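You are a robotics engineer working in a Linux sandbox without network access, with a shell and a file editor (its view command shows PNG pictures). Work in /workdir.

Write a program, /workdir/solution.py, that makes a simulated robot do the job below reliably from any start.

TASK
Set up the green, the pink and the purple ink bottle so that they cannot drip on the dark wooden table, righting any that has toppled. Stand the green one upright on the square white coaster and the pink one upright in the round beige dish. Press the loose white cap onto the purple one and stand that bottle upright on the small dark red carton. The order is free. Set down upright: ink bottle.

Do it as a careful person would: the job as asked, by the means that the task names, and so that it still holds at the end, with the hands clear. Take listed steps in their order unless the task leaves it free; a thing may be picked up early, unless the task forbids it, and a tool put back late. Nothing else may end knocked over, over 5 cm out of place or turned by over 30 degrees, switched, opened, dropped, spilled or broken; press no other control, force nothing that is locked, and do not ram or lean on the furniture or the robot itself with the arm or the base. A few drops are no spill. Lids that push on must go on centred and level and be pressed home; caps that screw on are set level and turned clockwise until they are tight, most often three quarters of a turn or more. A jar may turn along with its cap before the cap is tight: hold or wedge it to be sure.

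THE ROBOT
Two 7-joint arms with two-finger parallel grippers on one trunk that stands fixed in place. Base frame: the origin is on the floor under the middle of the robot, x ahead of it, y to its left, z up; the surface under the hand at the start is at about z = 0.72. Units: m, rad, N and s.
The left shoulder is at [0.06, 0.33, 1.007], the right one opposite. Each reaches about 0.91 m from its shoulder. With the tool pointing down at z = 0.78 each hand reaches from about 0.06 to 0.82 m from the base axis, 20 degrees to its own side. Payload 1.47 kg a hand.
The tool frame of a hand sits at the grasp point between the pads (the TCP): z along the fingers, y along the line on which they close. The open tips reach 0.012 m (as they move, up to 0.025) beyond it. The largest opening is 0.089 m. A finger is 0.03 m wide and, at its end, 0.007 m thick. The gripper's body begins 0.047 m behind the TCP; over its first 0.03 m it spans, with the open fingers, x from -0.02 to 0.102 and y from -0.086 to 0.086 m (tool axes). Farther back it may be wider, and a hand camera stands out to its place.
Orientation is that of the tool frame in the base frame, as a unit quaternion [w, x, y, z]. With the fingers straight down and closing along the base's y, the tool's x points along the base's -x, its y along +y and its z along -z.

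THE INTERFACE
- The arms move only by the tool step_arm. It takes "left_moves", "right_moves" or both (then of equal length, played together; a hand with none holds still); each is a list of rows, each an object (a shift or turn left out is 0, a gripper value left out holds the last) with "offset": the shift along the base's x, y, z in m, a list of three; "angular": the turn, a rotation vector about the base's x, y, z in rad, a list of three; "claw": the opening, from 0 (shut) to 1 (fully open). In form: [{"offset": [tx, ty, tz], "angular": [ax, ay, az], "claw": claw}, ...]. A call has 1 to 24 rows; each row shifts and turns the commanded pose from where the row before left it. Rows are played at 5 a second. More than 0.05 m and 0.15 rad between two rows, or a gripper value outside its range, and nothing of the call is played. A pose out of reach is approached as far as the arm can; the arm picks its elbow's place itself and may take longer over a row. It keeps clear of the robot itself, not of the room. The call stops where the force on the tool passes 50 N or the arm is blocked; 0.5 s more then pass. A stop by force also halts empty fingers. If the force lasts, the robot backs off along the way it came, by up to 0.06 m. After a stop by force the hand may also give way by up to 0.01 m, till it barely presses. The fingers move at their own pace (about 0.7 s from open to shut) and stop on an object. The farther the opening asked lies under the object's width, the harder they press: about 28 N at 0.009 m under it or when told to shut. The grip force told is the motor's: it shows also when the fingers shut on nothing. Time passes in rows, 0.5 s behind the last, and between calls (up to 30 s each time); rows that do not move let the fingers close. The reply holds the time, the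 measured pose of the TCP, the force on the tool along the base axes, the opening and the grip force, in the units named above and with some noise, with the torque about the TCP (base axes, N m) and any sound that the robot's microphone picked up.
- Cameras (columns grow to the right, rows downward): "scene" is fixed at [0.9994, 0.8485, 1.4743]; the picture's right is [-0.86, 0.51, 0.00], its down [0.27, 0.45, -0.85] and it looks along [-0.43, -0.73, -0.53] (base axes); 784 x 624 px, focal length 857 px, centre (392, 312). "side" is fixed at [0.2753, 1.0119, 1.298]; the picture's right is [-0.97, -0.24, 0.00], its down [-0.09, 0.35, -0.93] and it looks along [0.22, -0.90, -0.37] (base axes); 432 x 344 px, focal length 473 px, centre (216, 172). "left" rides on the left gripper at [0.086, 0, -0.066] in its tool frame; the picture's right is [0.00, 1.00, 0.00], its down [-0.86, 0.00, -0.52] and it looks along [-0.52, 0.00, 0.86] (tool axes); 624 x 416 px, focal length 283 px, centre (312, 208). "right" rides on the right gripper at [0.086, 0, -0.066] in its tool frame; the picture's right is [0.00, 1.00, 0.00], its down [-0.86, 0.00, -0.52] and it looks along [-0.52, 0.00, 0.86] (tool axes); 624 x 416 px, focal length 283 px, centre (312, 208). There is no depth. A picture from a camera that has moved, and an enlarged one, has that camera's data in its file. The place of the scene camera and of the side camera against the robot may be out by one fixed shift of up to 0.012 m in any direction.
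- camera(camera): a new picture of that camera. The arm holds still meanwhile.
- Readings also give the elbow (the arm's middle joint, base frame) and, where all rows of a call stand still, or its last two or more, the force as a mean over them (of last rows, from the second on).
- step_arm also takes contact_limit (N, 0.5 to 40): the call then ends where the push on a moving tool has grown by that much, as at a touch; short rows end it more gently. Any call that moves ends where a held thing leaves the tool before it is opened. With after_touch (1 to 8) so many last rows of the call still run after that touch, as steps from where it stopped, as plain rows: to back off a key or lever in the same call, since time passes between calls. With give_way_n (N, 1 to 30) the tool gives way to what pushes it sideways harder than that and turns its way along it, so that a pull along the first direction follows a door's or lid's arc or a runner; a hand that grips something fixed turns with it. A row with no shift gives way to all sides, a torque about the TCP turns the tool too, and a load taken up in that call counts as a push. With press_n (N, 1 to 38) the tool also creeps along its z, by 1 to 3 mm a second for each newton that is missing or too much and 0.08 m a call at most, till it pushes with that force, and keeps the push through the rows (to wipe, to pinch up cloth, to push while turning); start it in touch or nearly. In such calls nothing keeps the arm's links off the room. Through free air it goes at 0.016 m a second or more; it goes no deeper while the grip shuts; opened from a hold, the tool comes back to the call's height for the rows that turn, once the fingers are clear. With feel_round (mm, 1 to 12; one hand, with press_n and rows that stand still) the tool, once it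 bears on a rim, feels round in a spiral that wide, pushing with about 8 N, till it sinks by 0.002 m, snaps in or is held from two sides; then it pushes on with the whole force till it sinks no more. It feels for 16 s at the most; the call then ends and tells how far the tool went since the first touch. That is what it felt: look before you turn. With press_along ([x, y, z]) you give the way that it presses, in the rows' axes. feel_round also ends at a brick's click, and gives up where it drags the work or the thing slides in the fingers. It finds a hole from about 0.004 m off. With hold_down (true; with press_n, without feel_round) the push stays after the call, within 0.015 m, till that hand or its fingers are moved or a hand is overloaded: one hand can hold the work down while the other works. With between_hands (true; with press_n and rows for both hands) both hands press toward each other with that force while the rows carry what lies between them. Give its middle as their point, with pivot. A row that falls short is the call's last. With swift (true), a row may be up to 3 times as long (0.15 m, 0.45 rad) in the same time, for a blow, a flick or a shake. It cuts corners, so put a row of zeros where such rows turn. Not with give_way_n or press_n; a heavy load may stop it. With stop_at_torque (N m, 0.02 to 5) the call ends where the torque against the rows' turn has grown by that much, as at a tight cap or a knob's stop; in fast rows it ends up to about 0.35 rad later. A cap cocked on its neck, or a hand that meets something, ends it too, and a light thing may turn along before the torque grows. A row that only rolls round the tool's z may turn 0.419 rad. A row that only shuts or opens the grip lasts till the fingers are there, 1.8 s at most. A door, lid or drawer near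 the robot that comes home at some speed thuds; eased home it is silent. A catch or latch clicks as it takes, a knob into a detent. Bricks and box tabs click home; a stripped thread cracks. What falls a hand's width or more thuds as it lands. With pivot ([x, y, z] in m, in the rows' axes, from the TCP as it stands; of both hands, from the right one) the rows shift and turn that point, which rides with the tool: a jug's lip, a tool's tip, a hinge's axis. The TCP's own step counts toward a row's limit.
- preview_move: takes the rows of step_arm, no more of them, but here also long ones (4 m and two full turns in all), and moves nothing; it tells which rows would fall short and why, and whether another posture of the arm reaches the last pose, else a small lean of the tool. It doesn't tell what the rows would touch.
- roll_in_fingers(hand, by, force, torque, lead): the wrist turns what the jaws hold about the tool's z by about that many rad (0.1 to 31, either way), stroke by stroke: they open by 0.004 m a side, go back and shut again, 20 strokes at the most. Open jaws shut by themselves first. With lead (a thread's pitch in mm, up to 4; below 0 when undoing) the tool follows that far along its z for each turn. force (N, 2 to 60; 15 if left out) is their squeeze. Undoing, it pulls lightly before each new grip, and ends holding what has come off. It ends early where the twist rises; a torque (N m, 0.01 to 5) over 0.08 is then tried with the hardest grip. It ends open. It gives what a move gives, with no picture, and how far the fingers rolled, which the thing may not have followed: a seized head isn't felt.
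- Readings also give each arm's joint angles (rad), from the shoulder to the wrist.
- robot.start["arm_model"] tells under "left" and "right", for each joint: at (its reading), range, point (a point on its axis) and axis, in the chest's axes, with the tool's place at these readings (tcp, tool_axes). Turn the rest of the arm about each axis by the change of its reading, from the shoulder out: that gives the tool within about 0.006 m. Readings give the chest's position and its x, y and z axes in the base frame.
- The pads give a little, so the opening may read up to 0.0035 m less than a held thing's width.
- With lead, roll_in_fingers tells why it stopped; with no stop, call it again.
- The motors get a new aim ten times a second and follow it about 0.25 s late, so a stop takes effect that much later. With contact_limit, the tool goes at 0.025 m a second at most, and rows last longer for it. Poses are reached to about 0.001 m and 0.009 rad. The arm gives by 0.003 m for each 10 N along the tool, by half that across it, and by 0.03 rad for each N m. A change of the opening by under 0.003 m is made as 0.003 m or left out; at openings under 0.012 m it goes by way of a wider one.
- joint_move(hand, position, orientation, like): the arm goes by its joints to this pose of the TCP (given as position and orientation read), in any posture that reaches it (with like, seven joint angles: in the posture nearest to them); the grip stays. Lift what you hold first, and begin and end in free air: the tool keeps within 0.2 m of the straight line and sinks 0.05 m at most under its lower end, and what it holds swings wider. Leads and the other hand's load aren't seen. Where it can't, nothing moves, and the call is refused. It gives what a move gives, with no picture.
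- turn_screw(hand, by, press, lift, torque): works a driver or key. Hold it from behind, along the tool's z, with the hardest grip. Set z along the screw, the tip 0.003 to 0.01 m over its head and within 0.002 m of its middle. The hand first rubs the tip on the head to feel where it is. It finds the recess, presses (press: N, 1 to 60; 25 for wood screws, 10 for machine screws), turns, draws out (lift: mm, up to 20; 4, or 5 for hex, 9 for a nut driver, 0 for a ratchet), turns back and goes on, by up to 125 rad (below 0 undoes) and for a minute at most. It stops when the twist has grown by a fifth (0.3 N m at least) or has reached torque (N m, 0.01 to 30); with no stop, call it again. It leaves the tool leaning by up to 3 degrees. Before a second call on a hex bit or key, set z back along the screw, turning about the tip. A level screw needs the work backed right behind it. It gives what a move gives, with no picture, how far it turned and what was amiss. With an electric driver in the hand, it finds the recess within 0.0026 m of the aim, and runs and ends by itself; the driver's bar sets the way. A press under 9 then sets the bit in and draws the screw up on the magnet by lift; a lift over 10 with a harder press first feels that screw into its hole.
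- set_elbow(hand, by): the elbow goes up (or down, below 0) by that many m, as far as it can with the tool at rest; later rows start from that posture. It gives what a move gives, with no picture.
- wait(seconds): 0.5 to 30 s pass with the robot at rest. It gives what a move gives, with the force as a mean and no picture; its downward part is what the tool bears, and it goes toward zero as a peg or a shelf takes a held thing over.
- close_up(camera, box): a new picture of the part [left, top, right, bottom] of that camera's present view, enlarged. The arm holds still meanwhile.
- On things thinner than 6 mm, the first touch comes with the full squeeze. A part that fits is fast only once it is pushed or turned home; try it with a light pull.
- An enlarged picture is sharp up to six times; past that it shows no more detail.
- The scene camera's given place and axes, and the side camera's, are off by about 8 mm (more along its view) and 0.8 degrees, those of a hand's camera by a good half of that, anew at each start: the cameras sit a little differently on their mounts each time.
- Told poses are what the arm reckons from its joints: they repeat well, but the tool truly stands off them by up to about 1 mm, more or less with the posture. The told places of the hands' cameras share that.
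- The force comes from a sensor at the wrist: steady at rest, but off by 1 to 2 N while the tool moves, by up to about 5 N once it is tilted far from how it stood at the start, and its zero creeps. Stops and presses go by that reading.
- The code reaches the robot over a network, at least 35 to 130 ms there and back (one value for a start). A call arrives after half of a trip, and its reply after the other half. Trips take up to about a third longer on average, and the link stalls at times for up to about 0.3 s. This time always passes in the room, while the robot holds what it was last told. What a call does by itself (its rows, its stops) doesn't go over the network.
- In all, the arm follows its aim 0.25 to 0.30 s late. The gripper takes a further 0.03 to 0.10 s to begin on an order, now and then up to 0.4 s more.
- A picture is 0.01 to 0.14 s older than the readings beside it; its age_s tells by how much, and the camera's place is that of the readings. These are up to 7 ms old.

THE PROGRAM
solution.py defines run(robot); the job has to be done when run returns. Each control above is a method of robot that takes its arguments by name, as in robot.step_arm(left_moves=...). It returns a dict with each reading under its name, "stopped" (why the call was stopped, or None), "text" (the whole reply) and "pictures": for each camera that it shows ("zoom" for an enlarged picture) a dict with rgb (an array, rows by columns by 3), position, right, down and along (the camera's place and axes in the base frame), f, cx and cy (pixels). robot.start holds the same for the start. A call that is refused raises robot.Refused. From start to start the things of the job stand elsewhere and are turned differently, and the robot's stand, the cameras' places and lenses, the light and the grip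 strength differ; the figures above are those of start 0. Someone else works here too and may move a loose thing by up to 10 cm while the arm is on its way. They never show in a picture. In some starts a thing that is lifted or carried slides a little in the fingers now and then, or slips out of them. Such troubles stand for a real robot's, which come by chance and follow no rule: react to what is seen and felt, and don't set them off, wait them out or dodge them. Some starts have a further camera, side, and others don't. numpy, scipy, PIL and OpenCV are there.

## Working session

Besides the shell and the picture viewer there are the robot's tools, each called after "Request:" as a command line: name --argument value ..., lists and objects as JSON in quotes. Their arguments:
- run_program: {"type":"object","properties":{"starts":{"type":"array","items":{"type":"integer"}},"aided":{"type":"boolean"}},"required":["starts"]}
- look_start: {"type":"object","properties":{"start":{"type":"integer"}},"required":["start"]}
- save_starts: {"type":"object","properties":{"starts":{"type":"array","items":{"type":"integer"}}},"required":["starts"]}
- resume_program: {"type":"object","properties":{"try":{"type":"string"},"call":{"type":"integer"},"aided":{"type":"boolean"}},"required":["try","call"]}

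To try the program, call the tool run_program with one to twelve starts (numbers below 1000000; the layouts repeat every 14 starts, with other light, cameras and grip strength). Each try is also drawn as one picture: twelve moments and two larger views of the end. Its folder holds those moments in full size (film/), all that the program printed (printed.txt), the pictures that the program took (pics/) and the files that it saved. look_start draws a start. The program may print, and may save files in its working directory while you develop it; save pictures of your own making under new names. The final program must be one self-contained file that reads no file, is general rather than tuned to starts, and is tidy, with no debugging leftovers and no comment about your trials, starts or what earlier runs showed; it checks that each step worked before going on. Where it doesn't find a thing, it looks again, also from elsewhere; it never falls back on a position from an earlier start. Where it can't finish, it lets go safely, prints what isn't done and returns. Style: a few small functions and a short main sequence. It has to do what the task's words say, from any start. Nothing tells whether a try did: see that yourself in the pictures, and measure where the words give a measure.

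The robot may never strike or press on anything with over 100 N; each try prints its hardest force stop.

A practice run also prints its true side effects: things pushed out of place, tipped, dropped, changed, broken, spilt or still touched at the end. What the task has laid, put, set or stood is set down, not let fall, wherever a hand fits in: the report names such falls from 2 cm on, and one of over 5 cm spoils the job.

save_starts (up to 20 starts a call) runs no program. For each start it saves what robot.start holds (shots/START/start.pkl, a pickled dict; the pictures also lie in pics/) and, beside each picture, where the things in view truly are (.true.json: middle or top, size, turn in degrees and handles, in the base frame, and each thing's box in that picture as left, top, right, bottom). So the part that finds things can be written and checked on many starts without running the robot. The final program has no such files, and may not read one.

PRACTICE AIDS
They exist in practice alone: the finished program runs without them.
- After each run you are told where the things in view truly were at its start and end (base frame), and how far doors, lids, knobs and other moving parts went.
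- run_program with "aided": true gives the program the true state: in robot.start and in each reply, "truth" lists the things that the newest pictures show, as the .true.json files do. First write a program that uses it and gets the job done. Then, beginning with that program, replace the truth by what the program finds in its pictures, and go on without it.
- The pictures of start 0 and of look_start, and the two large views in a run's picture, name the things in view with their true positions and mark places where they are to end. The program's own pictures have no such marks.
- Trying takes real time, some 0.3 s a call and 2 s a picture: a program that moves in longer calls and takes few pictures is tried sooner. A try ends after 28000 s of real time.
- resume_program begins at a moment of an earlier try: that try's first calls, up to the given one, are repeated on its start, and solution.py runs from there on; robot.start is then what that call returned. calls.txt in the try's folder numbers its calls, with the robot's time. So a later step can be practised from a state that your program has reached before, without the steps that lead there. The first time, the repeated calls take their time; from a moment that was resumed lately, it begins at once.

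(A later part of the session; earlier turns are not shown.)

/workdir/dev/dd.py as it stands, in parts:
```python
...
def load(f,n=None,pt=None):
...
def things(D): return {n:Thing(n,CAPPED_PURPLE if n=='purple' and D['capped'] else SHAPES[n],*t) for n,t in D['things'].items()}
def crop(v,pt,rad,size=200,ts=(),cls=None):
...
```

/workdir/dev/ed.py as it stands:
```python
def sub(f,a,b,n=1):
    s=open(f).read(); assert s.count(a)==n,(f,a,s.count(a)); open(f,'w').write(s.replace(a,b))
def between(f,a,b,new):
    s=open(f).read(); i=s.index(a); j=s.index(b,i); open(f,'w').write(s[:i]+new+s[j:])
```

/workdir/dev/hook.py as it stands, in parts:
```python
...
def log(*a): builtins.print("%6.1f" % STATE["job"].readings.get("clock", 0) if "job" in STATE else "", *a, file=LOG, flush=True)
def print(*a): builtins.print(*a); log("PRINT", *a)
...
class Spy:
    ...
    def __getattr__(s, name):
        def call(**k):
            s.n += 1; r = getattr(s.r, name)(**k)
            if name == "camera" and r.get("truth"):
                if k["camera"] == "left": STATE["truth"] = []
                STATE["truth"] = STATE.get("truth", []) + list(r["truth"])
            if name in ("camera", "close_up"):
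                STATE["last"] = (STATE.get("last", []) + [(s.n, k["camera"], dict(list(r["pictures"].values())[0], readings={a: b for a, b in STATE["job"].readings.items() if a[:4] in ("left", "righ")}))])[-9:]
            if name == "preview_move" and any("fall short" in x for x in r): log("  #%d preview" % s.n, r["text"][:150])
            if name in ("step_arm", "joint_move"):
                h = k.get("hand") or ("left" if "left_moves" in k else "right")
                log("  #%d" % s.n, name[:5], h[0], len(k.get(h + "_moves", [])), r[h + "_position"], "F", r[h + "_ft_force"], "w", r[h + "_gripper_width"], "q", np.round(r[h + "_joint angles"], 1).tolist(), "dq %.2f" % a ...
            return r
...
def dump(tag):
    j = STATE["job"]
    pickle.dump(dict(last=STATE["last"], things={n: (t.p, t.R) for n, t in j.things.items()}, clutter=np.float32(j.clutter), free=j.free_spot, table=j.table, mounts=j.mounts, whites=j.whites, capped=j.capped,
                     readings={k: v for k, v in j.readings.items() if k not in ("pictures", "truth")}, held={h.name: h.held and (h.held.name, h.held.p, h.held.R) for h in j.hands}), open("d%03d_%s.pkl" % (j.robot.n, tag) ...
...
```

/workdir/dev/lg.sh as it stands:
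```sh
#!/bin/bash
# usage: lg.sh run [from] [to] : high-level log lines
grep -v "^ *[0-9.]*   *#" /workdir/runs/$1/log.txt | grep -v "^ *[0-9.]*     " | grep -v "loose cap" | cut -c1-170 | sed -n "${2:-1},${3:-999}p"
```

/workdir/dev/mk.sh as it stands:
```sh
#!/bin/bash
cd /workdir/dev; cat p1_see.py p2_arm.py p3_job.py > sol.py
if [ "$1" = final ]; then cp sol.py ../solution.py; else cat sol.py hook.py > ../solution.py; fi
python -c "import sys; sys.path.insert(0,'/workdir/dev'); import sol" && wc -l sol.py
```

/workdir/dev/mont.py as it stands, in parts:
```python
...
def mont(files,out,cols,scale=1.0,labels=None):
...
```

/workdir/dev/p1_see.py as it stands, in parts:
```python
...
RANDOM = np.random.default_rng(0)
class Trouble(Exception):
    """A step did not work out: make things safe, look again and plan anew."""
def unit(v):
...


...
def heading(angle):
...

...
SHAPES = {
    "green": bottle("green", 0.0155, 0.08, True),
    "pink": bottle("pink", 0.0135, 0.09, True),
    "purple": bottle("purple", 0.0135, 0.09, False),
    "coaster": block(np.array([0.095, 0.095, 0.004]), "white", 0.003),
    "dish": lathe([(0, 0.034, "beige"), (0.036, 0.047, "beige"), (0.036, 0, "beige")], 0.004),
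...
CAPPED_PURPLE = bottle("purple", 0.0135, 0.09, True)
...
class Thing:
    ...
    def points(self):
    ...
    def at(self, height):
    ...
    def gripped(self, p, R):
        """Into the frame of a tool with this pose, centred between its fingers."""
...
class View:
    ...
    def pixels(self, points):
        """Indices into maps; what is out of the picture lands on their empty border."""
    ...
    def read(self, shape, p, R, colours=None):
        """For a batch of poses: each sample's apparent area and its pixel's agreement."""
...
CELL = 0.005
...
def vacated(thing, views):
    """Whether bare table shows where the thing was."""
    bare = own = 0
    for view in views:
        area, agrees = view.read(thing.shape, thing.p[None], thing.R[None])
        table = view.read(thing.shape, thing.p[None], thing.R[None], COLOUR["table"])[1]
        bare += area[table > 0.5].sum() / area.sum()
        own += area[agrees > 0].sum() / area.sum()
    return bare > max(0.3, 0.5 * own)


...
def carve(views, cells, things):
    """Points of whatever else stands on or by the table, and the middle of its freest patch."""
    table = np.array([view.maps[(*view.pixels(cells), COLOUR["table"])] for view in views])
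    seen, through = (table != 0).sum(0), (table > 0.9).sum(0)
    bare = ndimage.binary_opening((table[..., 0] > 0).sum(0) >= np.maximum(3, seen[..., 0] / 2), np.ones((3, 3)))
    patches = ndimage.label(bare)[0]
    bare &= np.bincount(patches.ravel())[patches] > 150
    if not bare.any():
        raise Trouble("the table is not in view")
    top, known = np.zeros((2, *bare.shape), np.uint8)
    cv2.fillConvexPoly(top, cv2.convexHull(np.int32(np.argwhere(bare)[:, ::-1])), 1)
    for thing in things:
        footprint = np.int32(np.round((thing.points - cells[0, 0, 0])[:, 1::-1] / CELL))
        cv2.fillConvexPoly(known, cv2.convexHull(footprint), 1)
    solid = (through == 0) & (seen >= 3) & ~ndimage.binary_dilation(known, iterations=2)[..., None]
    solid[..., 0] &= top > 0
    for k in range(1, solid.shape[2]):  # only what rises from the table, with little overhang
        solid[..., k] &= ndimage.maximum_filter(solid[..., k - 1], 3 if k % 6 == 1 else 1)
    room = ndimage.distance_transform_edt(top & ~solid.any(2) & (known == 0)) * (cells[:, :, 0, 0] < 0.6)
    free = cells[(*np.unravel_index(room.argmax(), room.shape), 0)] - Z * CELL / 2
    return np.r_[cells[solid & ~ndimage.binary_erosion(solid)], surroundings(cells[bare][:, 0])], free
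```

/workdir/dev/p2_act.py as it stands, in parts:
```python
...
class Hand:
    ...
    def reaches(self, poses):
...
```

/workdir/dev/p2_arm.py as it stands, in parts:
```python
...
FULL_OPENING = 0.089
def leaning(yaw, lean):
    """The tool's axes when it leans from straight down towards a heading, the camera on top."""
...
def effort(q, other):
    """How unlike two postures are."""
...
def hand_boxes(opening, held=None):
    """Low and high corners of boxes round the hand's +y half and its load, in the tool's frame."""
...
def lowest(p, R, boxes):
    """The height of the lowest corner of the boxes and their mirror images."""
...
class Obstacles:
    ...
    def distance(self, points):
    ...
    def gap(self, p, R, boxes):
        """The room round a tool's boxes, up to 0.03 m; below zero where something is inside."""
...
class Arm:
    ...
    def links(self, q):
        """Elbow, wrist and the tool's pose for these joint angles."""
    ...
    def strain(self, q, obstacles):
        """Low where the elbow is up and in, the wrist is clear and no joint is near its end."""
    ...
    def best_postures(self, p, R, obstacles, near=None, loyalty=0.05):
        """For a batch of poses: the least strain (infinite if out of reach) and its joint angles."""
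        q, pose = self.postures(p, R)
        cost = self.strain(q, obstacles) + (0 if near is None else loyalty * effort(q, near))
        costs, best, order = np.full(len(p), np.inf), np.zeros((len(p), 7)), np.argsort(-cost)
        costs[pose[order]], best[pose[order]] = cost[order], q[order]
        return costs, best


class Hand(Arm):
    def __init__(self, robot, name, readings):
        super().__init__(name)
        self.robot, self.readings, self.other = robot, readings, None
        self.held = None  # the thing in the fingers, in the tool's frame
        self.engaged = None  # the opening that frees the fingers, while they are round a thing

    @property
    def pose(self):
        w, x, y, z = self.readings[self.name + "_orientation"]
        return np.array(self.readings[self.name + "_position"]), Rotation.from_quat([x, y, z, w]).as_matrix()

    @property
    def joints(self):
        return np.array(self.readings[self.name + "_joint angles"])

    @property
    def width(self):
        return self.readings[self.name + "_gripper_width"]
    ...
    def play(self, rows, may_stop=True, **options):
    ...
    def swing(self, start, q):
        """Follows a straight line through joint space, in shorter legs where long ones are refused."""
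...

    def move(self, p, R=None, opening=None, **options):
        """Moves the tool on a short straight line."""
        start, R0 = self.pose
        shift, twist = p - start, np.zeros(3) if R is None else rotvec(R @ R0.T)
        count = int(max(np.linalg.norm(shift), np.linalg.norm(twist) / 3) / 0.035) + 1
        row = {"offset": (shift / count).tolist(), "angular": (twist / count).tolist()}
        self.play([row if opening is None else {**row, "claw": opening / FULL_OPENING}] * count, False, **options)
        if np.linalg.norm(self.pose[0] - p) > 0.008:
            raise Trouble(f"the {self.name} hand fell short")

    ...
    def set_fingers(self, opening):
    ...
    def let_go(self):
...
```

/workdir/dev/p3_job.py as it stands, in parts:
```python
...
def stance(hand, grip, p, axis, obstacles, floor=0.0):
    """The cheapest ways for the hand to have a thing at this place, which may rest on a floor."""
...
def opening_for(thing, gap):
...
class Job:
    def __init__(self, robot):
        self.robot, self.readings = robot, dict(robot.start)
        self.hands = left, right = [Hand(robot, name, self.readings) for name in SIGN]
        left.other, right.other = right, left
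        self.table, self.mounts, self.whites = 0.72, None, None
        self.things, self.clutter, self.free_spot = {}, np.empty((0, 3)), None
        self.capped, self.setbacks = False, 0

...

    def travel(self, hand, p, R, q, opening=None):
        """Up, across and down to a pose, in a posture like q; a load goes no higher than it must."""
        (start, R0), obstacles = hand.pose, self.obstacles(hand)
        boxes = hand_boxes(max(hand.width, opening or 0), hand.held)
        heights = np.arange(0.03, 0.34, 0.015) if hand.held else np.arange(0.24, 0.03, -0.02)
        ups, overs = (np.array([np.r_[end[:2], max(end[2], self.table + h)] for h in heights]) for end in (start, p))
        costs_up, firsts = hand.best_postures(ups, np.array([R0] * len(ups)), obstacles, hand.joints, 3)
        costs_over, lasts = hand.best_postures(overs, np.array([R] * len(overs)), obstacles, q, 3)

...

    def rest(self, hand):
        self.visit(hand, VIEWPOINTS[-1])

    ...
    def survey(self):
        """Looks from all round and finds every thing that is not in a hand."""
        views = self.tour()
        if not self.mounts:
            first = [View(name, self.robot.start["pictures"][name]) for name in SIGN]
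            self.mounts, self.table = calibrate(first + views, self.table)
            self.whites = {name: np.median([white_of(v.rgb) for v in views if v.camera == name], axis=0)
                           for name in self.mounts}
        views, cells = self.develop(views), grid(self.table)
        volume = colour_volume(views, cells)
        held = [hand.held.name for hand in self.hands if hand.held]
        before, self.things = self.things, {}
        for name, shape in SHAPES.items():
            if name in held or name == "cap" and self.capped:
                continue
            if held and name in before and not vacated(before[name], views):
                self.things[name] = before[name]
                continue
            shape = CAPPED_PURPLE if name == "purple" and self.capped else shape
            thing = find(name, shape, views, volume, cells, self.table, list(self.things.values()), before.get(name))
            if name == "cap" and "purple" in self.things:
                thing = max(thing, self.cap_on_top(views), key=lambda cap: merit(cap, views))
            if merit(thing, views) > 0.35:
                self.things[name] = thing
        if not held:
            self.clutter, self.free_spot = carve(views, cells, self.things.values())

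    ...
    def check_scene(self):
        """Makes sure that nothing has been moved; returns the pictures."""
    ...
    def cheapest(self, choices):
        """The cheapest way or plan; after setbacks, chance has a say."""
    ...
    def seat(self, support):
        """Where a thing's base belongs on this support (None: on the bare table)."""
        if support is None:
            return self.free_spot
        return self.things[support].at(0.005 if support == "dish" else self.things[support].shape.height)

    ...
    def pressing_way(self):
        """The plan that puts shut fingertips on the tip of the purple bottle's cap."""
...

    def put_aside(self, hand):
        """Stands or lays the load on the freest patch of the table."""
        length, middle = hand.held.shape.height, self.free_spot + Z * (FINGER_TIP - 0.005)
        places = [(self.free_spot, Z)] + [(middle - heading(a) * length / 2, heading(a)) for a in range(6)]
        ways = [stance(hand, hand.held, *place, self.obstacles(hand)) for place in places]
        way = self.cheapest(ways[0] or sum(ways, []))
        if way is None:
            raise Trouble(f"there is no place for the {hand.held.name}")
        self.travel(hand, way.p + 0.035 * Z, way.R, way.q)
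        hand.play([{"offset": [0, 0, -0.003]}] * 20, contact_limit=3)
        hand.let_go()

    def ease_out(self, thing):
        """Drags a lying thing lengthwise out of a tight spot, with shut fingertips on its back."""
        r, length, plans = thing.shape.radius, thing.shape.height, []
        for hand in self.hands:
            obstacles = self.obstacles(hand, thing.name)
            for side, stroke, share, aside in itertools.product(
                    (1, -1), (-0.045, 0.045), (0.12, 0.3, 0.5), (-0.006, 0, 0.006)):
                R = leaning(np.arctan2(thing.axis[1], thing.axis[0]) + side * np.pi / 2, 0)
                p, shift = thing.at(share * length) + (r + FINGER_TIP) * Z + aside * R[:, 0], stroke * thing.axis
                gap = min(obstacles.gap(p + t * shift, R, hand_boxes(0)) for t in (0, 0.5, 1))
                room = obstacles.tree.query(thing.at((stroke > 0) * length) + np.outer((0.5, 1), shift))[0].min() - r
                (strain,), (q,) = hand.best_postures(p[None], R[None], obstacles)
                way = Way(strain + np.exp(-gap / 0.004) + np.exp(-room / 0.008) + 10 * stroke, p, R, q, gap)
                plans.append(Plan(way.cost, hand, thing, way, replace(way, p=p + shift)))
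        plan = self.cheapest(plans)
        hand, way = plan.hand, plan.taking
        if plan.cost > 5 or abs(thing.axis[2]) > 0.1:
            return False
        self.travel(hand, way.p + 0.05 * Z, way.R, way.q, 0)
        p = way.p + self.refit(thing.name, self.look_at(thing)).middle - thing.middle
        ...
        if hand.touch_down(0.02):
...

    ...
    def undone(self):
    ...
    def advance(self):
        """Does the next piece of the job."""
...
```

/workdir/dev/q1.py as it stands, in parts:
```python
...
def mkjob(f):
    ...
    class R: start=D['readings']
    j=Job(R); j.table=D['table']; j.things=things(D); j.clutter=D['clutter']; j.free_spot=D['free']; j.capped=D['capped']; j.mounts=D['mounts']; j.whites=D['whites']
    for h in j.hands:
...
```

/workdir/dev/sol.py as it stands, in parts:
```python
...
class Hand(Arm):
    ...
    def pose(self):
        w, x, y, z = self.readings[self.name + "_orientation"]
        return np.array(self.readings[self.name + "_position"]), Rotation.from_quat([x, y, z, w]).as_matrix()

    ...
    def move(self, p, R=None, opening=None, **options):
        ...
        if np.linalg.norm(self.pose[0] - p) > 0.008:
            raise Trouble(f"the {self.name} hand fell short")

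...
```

View /workdir/dev/m0.png

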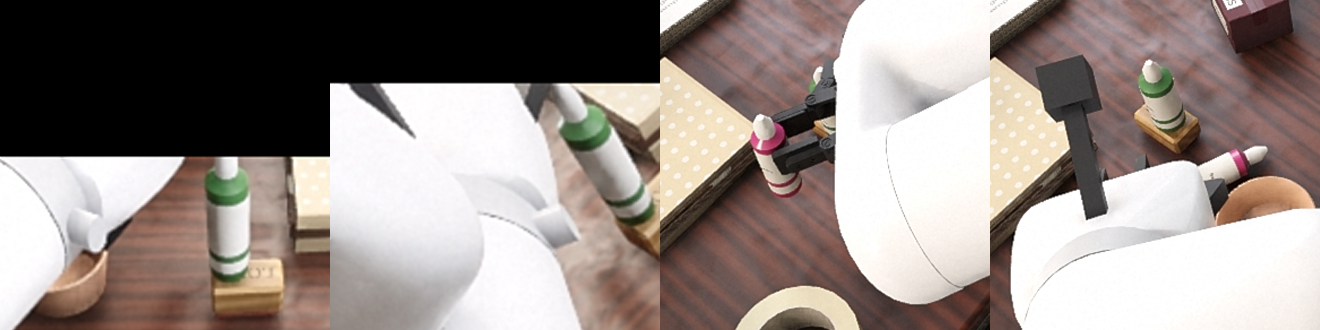

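```bash
cd /workdir/dev; cat > q7.py <<'E'
from dd import *
ims=[]
for f in sys.argv[1:]:
    D,V=load(f,3); t=things(D)['dish']
    ims+=[crop(v,t.middle,.07,140,[t],c) for c in (None,'table','beige') for v in V]
    for v in V:
        a,g=v.read(t.shape,t.p[None],t.R[None]); tb=v.read(t.shape,t.p[None],t.R[None],0)[1]
        px=v.pixels(t.points); sel=(tb[0]>.5)&(a[0]>0)
        if sel.sum()>5:
            rgb=v.rgb[px[0][sel]-1,px[1][sel]-1]; L=np.log((rgb+8)/(D['whites'][v.camera]+8)); A,B=L[:,0]-L[:,1],L[:,2]-L[:,1]
            print(v.camera,sel.sum(),np.percentile(np.degrees(np.arctan2(B,A)),[10,50,90]).round(),np.percentile(np.hypot(A,B),[10,50,90]).round(2),np.percentile(L.mean(1),[10,50,90]).round(2))
mont(ims,'m0.png',9)
E
python q7.py ../runs/015_start100/d169_vacated.pkl ../runs/015_start100/d221_vacated.pkl ../runs/015_start102/*vacated.pkl
```

```text
left 73 [-25. -14.  -7.] [0.19 0.22 0.39] [-0.99 -0.69 -0.56]
right 45 [-26. -24. -21.] [0.45 0.56 0.58] [-1.77 -1.62 -1.23]
scene 12 [-27. -19. -11.] [0.13 0.38 0.51] [-1.63 -1.14 -0.55]
left 70 [-25. -12.  -6.] [0.18 0.23 0.38] [-0.92 -0.64 -0.52]
right 61 [-26. -24. -21.] [0.43 0.54 0.58] [-1.74 -1.57 -1.22]
scene 17 [-25.  -9.  -1.] [0.2  0.47 0.71] [-2.07 -1.22 -0.49]
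left 61 [-26. -19. -15.] [0.21 0.25 0.35] [-0.97 -0.75 -0.69]
right 36 [-25. -23. -19.] [0.27 0.47 0.52] [-1.63 -1.48 -0.68]
scene 12 [-29. -19.  -5.] [0.18 0.34 0.69] [-1.66 -1.05 -0.51]
```

View /workdir/dev/m0.png

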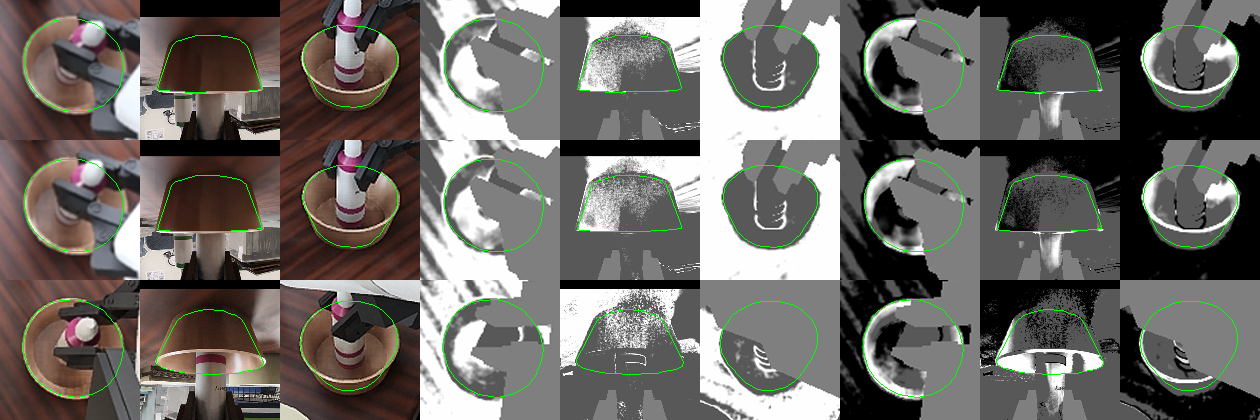

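```bash
cd /workdir/dev && cp p1_see.py p1_see.v3 && cp p2_arm.py p2_arm.v3 && cp p3_job.py p3_job.v3 && python - <<'E'
from ed import *
sub('p1_see.py','''    bare = own = 0
    for view in views:
        area, agrees''','''    bare = own = 0
    for view in (view for view in views if unit(view.p - thing.middle)[2] > 0.3):
        area, agrees''')
sub('p1_see.py','return bare > max(0.3, 0.5 * own)','return bare > max(0.4, 0.6 * own)')
sub('p1_see.py','and the middle of its freest patch.','and the middles of its freest patches.')
between('p1_see.py','    free = cells[(*np.unravel_index','    return np.r_[cells[solid','''    peaks = (room == ndimage.maximum_filter(room, 9)) & (room >= min(room.max(), 6))
    free = cells[peaks][np.argsort(-room[peaks])[:8], 0] - Z * CELL / 2
''')
sub('p2_arm.py','''        cost = self.strain(q, obstacles) + (0 if near is None else loyalty * effort(q, near))
''','''        cost = self.strain(q, obstacles)
        if near is not None:
            cost += loyalty * effort(q, np.broadcast_to(near, (len(p), 7))[pose])
''')
sub('p2_arm.py','''        return costs, best

''','''        return costs, best

    def raised(self, q, levels, obstacles):
        """Postures like q with the tool raised to these levels, or as near to them as it reaches."""
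        _, _, p, R = self.links(np.tile(q, (len(levels), 1)))
        start = p[0, 2]
        p[:, 2] = np.maximum(levels, start)
        costs, postures = self.best_postures(p, R, obstacles, q, 3)
        heights, postures = np.r_[start, p[costs < 9, 2]], np.r_[[q], postures[costs < 9]]
        return postures[abs(heights - p[:, 2, None]).argmin(1)]

    def route(self, first, last, obstacles, bulge=np.zeros(3)):
        """Postures that change evenly from first to last while the tool keeps to a line or a bow."""
        shares = np.linspace(0, 1, int(abs(last - first).max() / 0.7) + 2 + bulge.any())
        path = first + np.outer(shares, last - first)
        _, _, p, R = self.links(path)
        p = p[0] + np.outer(shares, p[-1] - p[0]) + np.outer(np.sin(np.pi * shares), bulge)
        costs, postures = self.best_postures(p, R, obstacles, path, 3)
        return np.where(((costs < 9) & (shares % 1 > 0))[:, None], postures, path)

''')
between('p3_job.py','    def travel(self','    def rest(self','''    def free_route(self, hand, q, boxes, obstacles):
        """Postures from over the hand's place to over that of q; a load goes no higher than it must."""
        def room(route):
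            _, wrists, ps, Rs = hand.links(np.linspace(route[:-1], route[1:], 32 // len(route)).reshape(-1, 7))
            return min(0.02, lowest(ps, Rs, boxes).min() - self.table, obstacles.distance(wrists).min() - 0.06,
                       *(obstacles.gap(*pose, boxes) for pose in zip(ps, Rs)))

        levels = self.table + (np.arange(0.03, 0.34, 0.015) if hand.held else np.arange(0.24, 0.03, -0.02))
        ends = np.stack([hand.raised(end, levels, obstacles) for end in (hand.joints, q)], axis=1)
        route = max((hand.route(*pair, obstacles) for pair in ends), key=room)
        if room(route) < 0.008:
            bows = [hand.route(*pair, obstacles, RANDOM.normal(0.04 * Z, 0.06)) for pair in RANDOM.choice(ends, 30)]
            route = max([route, *bows], key=room)
        if room(route) < -0.004:
            raise Trouble(f"the {hand.name} hand has no free way")
        return route

    def travel(self, hand, p, R, like=None, opening=None):
        """Up, across and, after a check of the scene, down to a pose."""
        obstacles, boxes = self.obstacles(hand), hand_boxes(max(hand.width, opening or 0), hand.held)
        (strain,), (q,) = hand.best_postures(p[None], R[None], obstacles, like, 3)
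        if np.isinf(strain):
            raise Trouble(f"the {hand.name} hand cannot reach that far")
        route = self.free_route(hand, q, boxes, obstacles)
        up, over = hand.links(route[[0, -1]])[2]
        if up[2] > hand.pose[0][2] + 0.003:
            hand.move(up)
        for posture in route[1:]:
            hand.swing(hand.joints, posture)
        if opening is not None:
            hand.set_fingers(opening)
        if over[2] > p[2] + 0.003:
            if p[2] < self.table + 0.2:
                self.check_scene()
            hand.move(p, R, contact_limit=8)

    def visit(self, hand, viewpoint):
        x, y, height, yaw, lean = viewpoint
        p = np.array([x, hand.sign * y, self.table + height])
        if np.linalg.norm(hand.pose[0] - p) > 0.005:
            self.travel(hand, p, leaning(hand.sign * yaw, lean))

''')
sub('p2_arm.py','def move(self, p, R=None, opening=None, **options):','def move(self, p, R=None, **options):')
sub('p2_arm.py','''        self.play([row if opening is None else {**row, "claw": opening / FULL_OPENING}] * count, False, **options)''','''        self.play([row] * count, False, **options)''')
sub('p3_job.py','self.things, self.clutter, self.free_spot =','self.things, self.clutter, self.free_spots =')
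sub('p3_job.py','self.clutter, self.free_spot = carve','self.clutter, self.free_spots = carve')
sub('p3_job.py','            return self.free_spot\n','            return self.free_spots[0]\n')
between('p3_job.py','    def put_aside(self','    def ease_out(self','''    def put_aside(self, hand):
        """Stands the load on a free patch of the table, or lays it there if it is shut."""
        held, obstacles = hand.held, self.obstacles(hand)
        standing = [(spot, Z) for spot in self.free_spots]
        lying = [(spot + 0.02 * Z - heading(a) * held.shape.height / 2, heading(a))
                 for spot in self.free_spots for a in range(6) if held.shape is not SHAPES["purple"]]
        for places in (standing, lying):
            way = self.cheapest(way for place in places for way in stance(hand, held, *place, obstacles)
                                if obstacles.gap(way.p, way.R, hand_boxes(hand.width + 0.008, held)) > 0.004)
            if way:
                break
        else:
            raise Trouble(f"there is no place for the {held.name}")
        self.travel(hand, way.p + 0.035 * Z, way.R, way.q)
        hand.play([{"offset": [0, 0, -0.003]}] * 20, contact_limit=3)
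        hand.let_go(opening_for(held, 0))

''')
E
grep -n "let_go\|engaged" p2_arm.py p3_job.py
```

```text
p2_arm.py:143:        self.engaged = None  # the opening that frees the fingers, while they are round a thing
p2_arm.py:233:    def let_go(self):
p2_arm.py:235:        self.set_fingers(self.engaged)
p2_arm.py:237:        self.engaged = None
p3_job.py:299:        hand.engaged = opening
p3_job.py:305:            giver.let_go()
p3_job.py:314:        giver.engaged, load = opening_for(giver.held, 0.03), giver.load
p3_job.py:343:        hand.engaged = opening_for(load, way.gap)
p3_job.py:344:        hand.let_go()
p3_job.py:363:        hand.let_go(opening_for(held, 0))
p3_job.py:503:                elif hand.engaged and not hand.held:
p3_job.py:504:                    hand.let_go()
```

```bash
cd /workdir/dev && sed -i 's/hand.let_go(opening_for(held, 0))/hand.let_go()/' p3_job.py && sed -i 's/free=j.free_spot,/free=j.free_spots,/' hook.py && sed -i "s/j.free_spot=D\['free'\]/j.free_spots=np.reshape(D['free'],(-1,3))/" q1.py && ./mk.sh && cat > t8.py <<'E'
# kinematic dry run of the whole job on saved surveys
from q1 import *
import time,glob
def put(s,q):
    _,_,(p,),(R,)=s.links(q[None]); r=s.readings; r[s.name+'_position']=p; r[s.name+'_orientation']=np.roll(Rotation.from_matrix(R).as_quat(),1); r[s.name+'_joint angles']=q
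def mv(s,p,R=None,**k):
    R=s.pose[1] if R is None else R
    c,q=s.best_postures(p[None],R[None],J.obstacles(s),s.joints,50)
    if np.isinf(c[0]): raise Trouble('fell short')
    put(s,q[0])
def fingers(s,o): s.readings[s.name+'_gripper_width']=o
def grip(s,t): fingers(s,2*t.shape.radius); s.held=t.gripped(*s.pose)
def press(j):
    pl=j.pressing_way(); j.travel(pl.hand,pl.taking.p+.025*Z,pl.taking.R,pl.taking.q,.02); j.capped=True; del j.things['cap']; j.things['purple']=replace(j.things['purple'],shape=CAPPED_PURPLE); j.rest(pl.hand)
def ease(j,t): j.things[t.name]=replace(t,p=t.p-.045*t.axis); OUT.append('EASE'); return True
fr=Job.free_route
def free_route(j,h,q,b,o):
    r=fr(j,h,q,b,o); _,w,ps,Rs=h.links(np.linspace(r[:-1],r[1:],8).reshape(-1,7)); g=min(o.gap(p,R,b) for p,R in zip(ps,Rs))
    if h.held or g<.012: OUT.append('%s%s z%.0f g%.0f n%d'%(h.name[0],h.held.name[:3] if h.held else '',(ps[:,2].max()-j.table)*100,g*1e3,len(r)-1))
    return r
Job.free_route=free_route; Hand.move=mv; Hand.move_exactly=mv; Hand.swing=lambda s,a,q: put(s,q); Hand.set_fingers=fingers; Hand.grip=grip
Hand.touch_down=lambda s,m: (mv(s,s.pose[0]-.008*Z),1); Hand.play=lambda s,*a,**k: 0
Job.look=Job.look_at=Job.check_scene=Job.refit_load=Job.survey=lambda *a: 0; Job.refit=lambda j,n,v: j.things[n]; Job.press_cap=press; Job.ease_out=ease
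for f in sys.argv[1:]:
    J,D=mkjob(f); OUT=[]; t=time.time()
    for i in range(25):
        if not J.undone(): break
        try: J.advance()
        except Trouble as e: OUT.append('!!'+str(e)); J.setbacks+=1
    print(f.split('/')[2][9:],J.undone(),' | '.join(OUT),'t%.0f'%(time.time()-t),flush=True)
E
F=$(for d in ../runs/015_*; do ls $d/*survey.pkl | head -1; done); (python t8.py $(echo $F | cut -d' ' -f1-6) > o1.txt &  python t8.py $(echo $F | cut -d' ' -f7-12) > o2.txt; wait); cat o1.txt o2.txt
```

```text
1213 sol.py
100 [] rcap z15 g21 n3 | lpin z21 g24 n3 | rpin z25 g30 n3 | lgre z15 g30 n1 | rpur z31 g30 n2 t15
101 [] rcap z23 g30 n2 | lgre z15 g29 n1 | rpin z20 g30 n4 | lpin z22 g22 n2 | rpur z30 g26 n3 t15
102 [] lcap z15 g30 n1 | lpin z21 g22 n3 | rpin z22 g21 n3 | lgre z18 g29 n2 | lpur z21 g20 n2 t15
103 [] rcap z14 g23 n1 | rpin z23 g27 n4 | rgre z20 g22 n2 | lpur z18 g28 n1 t12
104 [] rcap z14 g22 n1 | rpin z31 g18 n4 | lgre z18 g30 n1 | rpur z19 g27 n2 t15
105 [] rcap z23 g28 n6 | rpin z21 g30 n3 | lpin z21 g20 n2 | l z31 g11 n3 | lgre z17 g30 n1 | rpur z32 g30 n4 t16
106 [] lgre z17 g27 n1 | rpur z28 g20 n3 | lcap z14 g21 n1 | EASE | lpin z20 g24 n3 | rpin z22 g20 n3 | lpur z18 g30 n2 t33
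107 [] lcap z14 g22 n1 | !!the left hand has no free way | lpin z30 g25 n4 | lgre z21 g21 n2 | lpur z18 g30 n2 t17
109 [] rcap z14 g23 n1 | rpin z20 g25 n4 | lpin z22 g21 n2 | lgre z15 g24 n1 | lpur z19 g30 n1 t17
110 [] rcap z14 g22 n1 | lpin z22 g25 n3 | rpin z21 g30 n3 | lgre z18 g30 n1 | rpur z23 g30 n3 t15
111 [] rcap z14 g25 n2 | !!the left hand has no free way | lpin z27 g24 n5 | lgre z17 g23 n1 | lpur z28 g25 n1 t19
113 [] rcap z14 g21 n3 | lpin z20 g24 n4 | lgre z12 g30 n1 | rpur z29 g30 n2 t14
```

```bash
cd /workdir/dev && ./lg.sh 015_start106 | grep "PLAN\|EASE\|PRESS" | cut -c1-100; cat > q8.py <<'E'
from q1 import *
ims=[]
for f in sys.argv[1:]:
    j,D=mkjob(f); w=j.pressing_way(); pu=j.things['purple']; print(w.cost,w.taking.gap,w.hand.name,w.taking.q)
    im=np.zeros((150,180),np.float32); c=j.clutter; ij=np.int32(np.round((c[:,:2]-[.3,-.45])/.005)); ok=(ij>=0).all(1)&(ij<(150,180)).all(1)
    np.maximum.at(im,tuple(ij[ok].T),c[ok,2]-j.table)
    im=cv2.applyColorMap(np.uint8(np.clip(im/.18,0,1)*255),cv2.COLORMAP_TURBO)
    for t in j.things.values():
        ij=np.int32(np.round((t.points[:,:2]-[.3,-.45])/.005)); im[tuple(ij.T)]=255
    ims.append(cv2.resize(im[::-1,::-1],None,fx=1.75,fy=1.75,interpolation=cv2.INTER_NEAREST))
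mont(ims,'m0.png',4)
E
python q8.py $(for d in ../runs/015_*; do ls $d/*survey.pkl | head -1; done)
```

```text
  44.5 PLAN purple right cost 2.4 a-20 h75 hd-29/-75 gap3/14
  44.5 PLAN pink left cost 8.1 a125 h4 hd-5/-96 gap0/30
  44.5 PLAN green left cost 0.7 a-35 h65 hd135/104 gap23/28
 118.6 PLAN purple right cost 2.2 a-20 h75 hd-29/-90 gap3/30
 118.6 PLAN pink left cost 8.1 a125 h4 hd-5/-96 gap0/30
 168.3 PLAN cap left cost 0.4 a0 h19 hd-29/-15 gap26/30
 201.4 PRESS_CAP
 231.6 PLAN pink right cost 8.0 a-125 h4 hd174/-90 gap0/20
 231.6 EASE_OUT
 303.4 PLAN pink right cost 3.3 a85 h28 hd-4/75 gap6/30
 392.7 PLAN purple left cost 0.6 a20 h75 hd-45/-45 gap28/26
0.2142335932470125 0.01650002153210014 right [ 0.255  0.215  0.038  2.11  -0.011  0.817  0.3  ]
0.4675076461259871 0.010583208738732662 right [-1.021  0.038  1.086  2.366 -0.048  0.758  0.1  ]
0.05353024839427496 0.03 right [ 0.207  0.025  0.285  2.356 -0.01   0.761  0.5  ]
0.13404601912267286 0.03 right [ 0.338  0.403  0.069  1.837 -0.035  0.903 -0.1  ]
0.10738393535124344 0.03 right [ 0.491  0.302  0.16   1.991 -0.063  0.853 -0.1  ]
0.3583748225570119 0.012499996778362086 right [ 0.116  0.264  0.153  2.046 -0.054  0.836  0.3  ]
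3.7787962940382016 -0.0003244630051196726 right [-0.238 -0.031  0.658  2.415  0.028  0.751  0.4  ]
0.1950977959632921 0.03 left [ 0.392  0.561  0.193  1.602 -0.123  0.991  0.1  ]
0.23280256532809326 0.03 right [ 0.355  0.649  0.18   1.458 -0.125  1.045  0.3  ]
0.06605587880581447 0.03 right [ 0.393  0.133  0.061  2.219 -0.011  0.79   0.2  ]
0.06252946128442408 0.03 right [ 0.648  0.001 -0.209  2.384  0.     0.756  0.7  ]
0.1648808196929252 0.01849997213253781 right [ 0.241  0.174  0.018  2.17  -0.004  0.798  0.   ]
```

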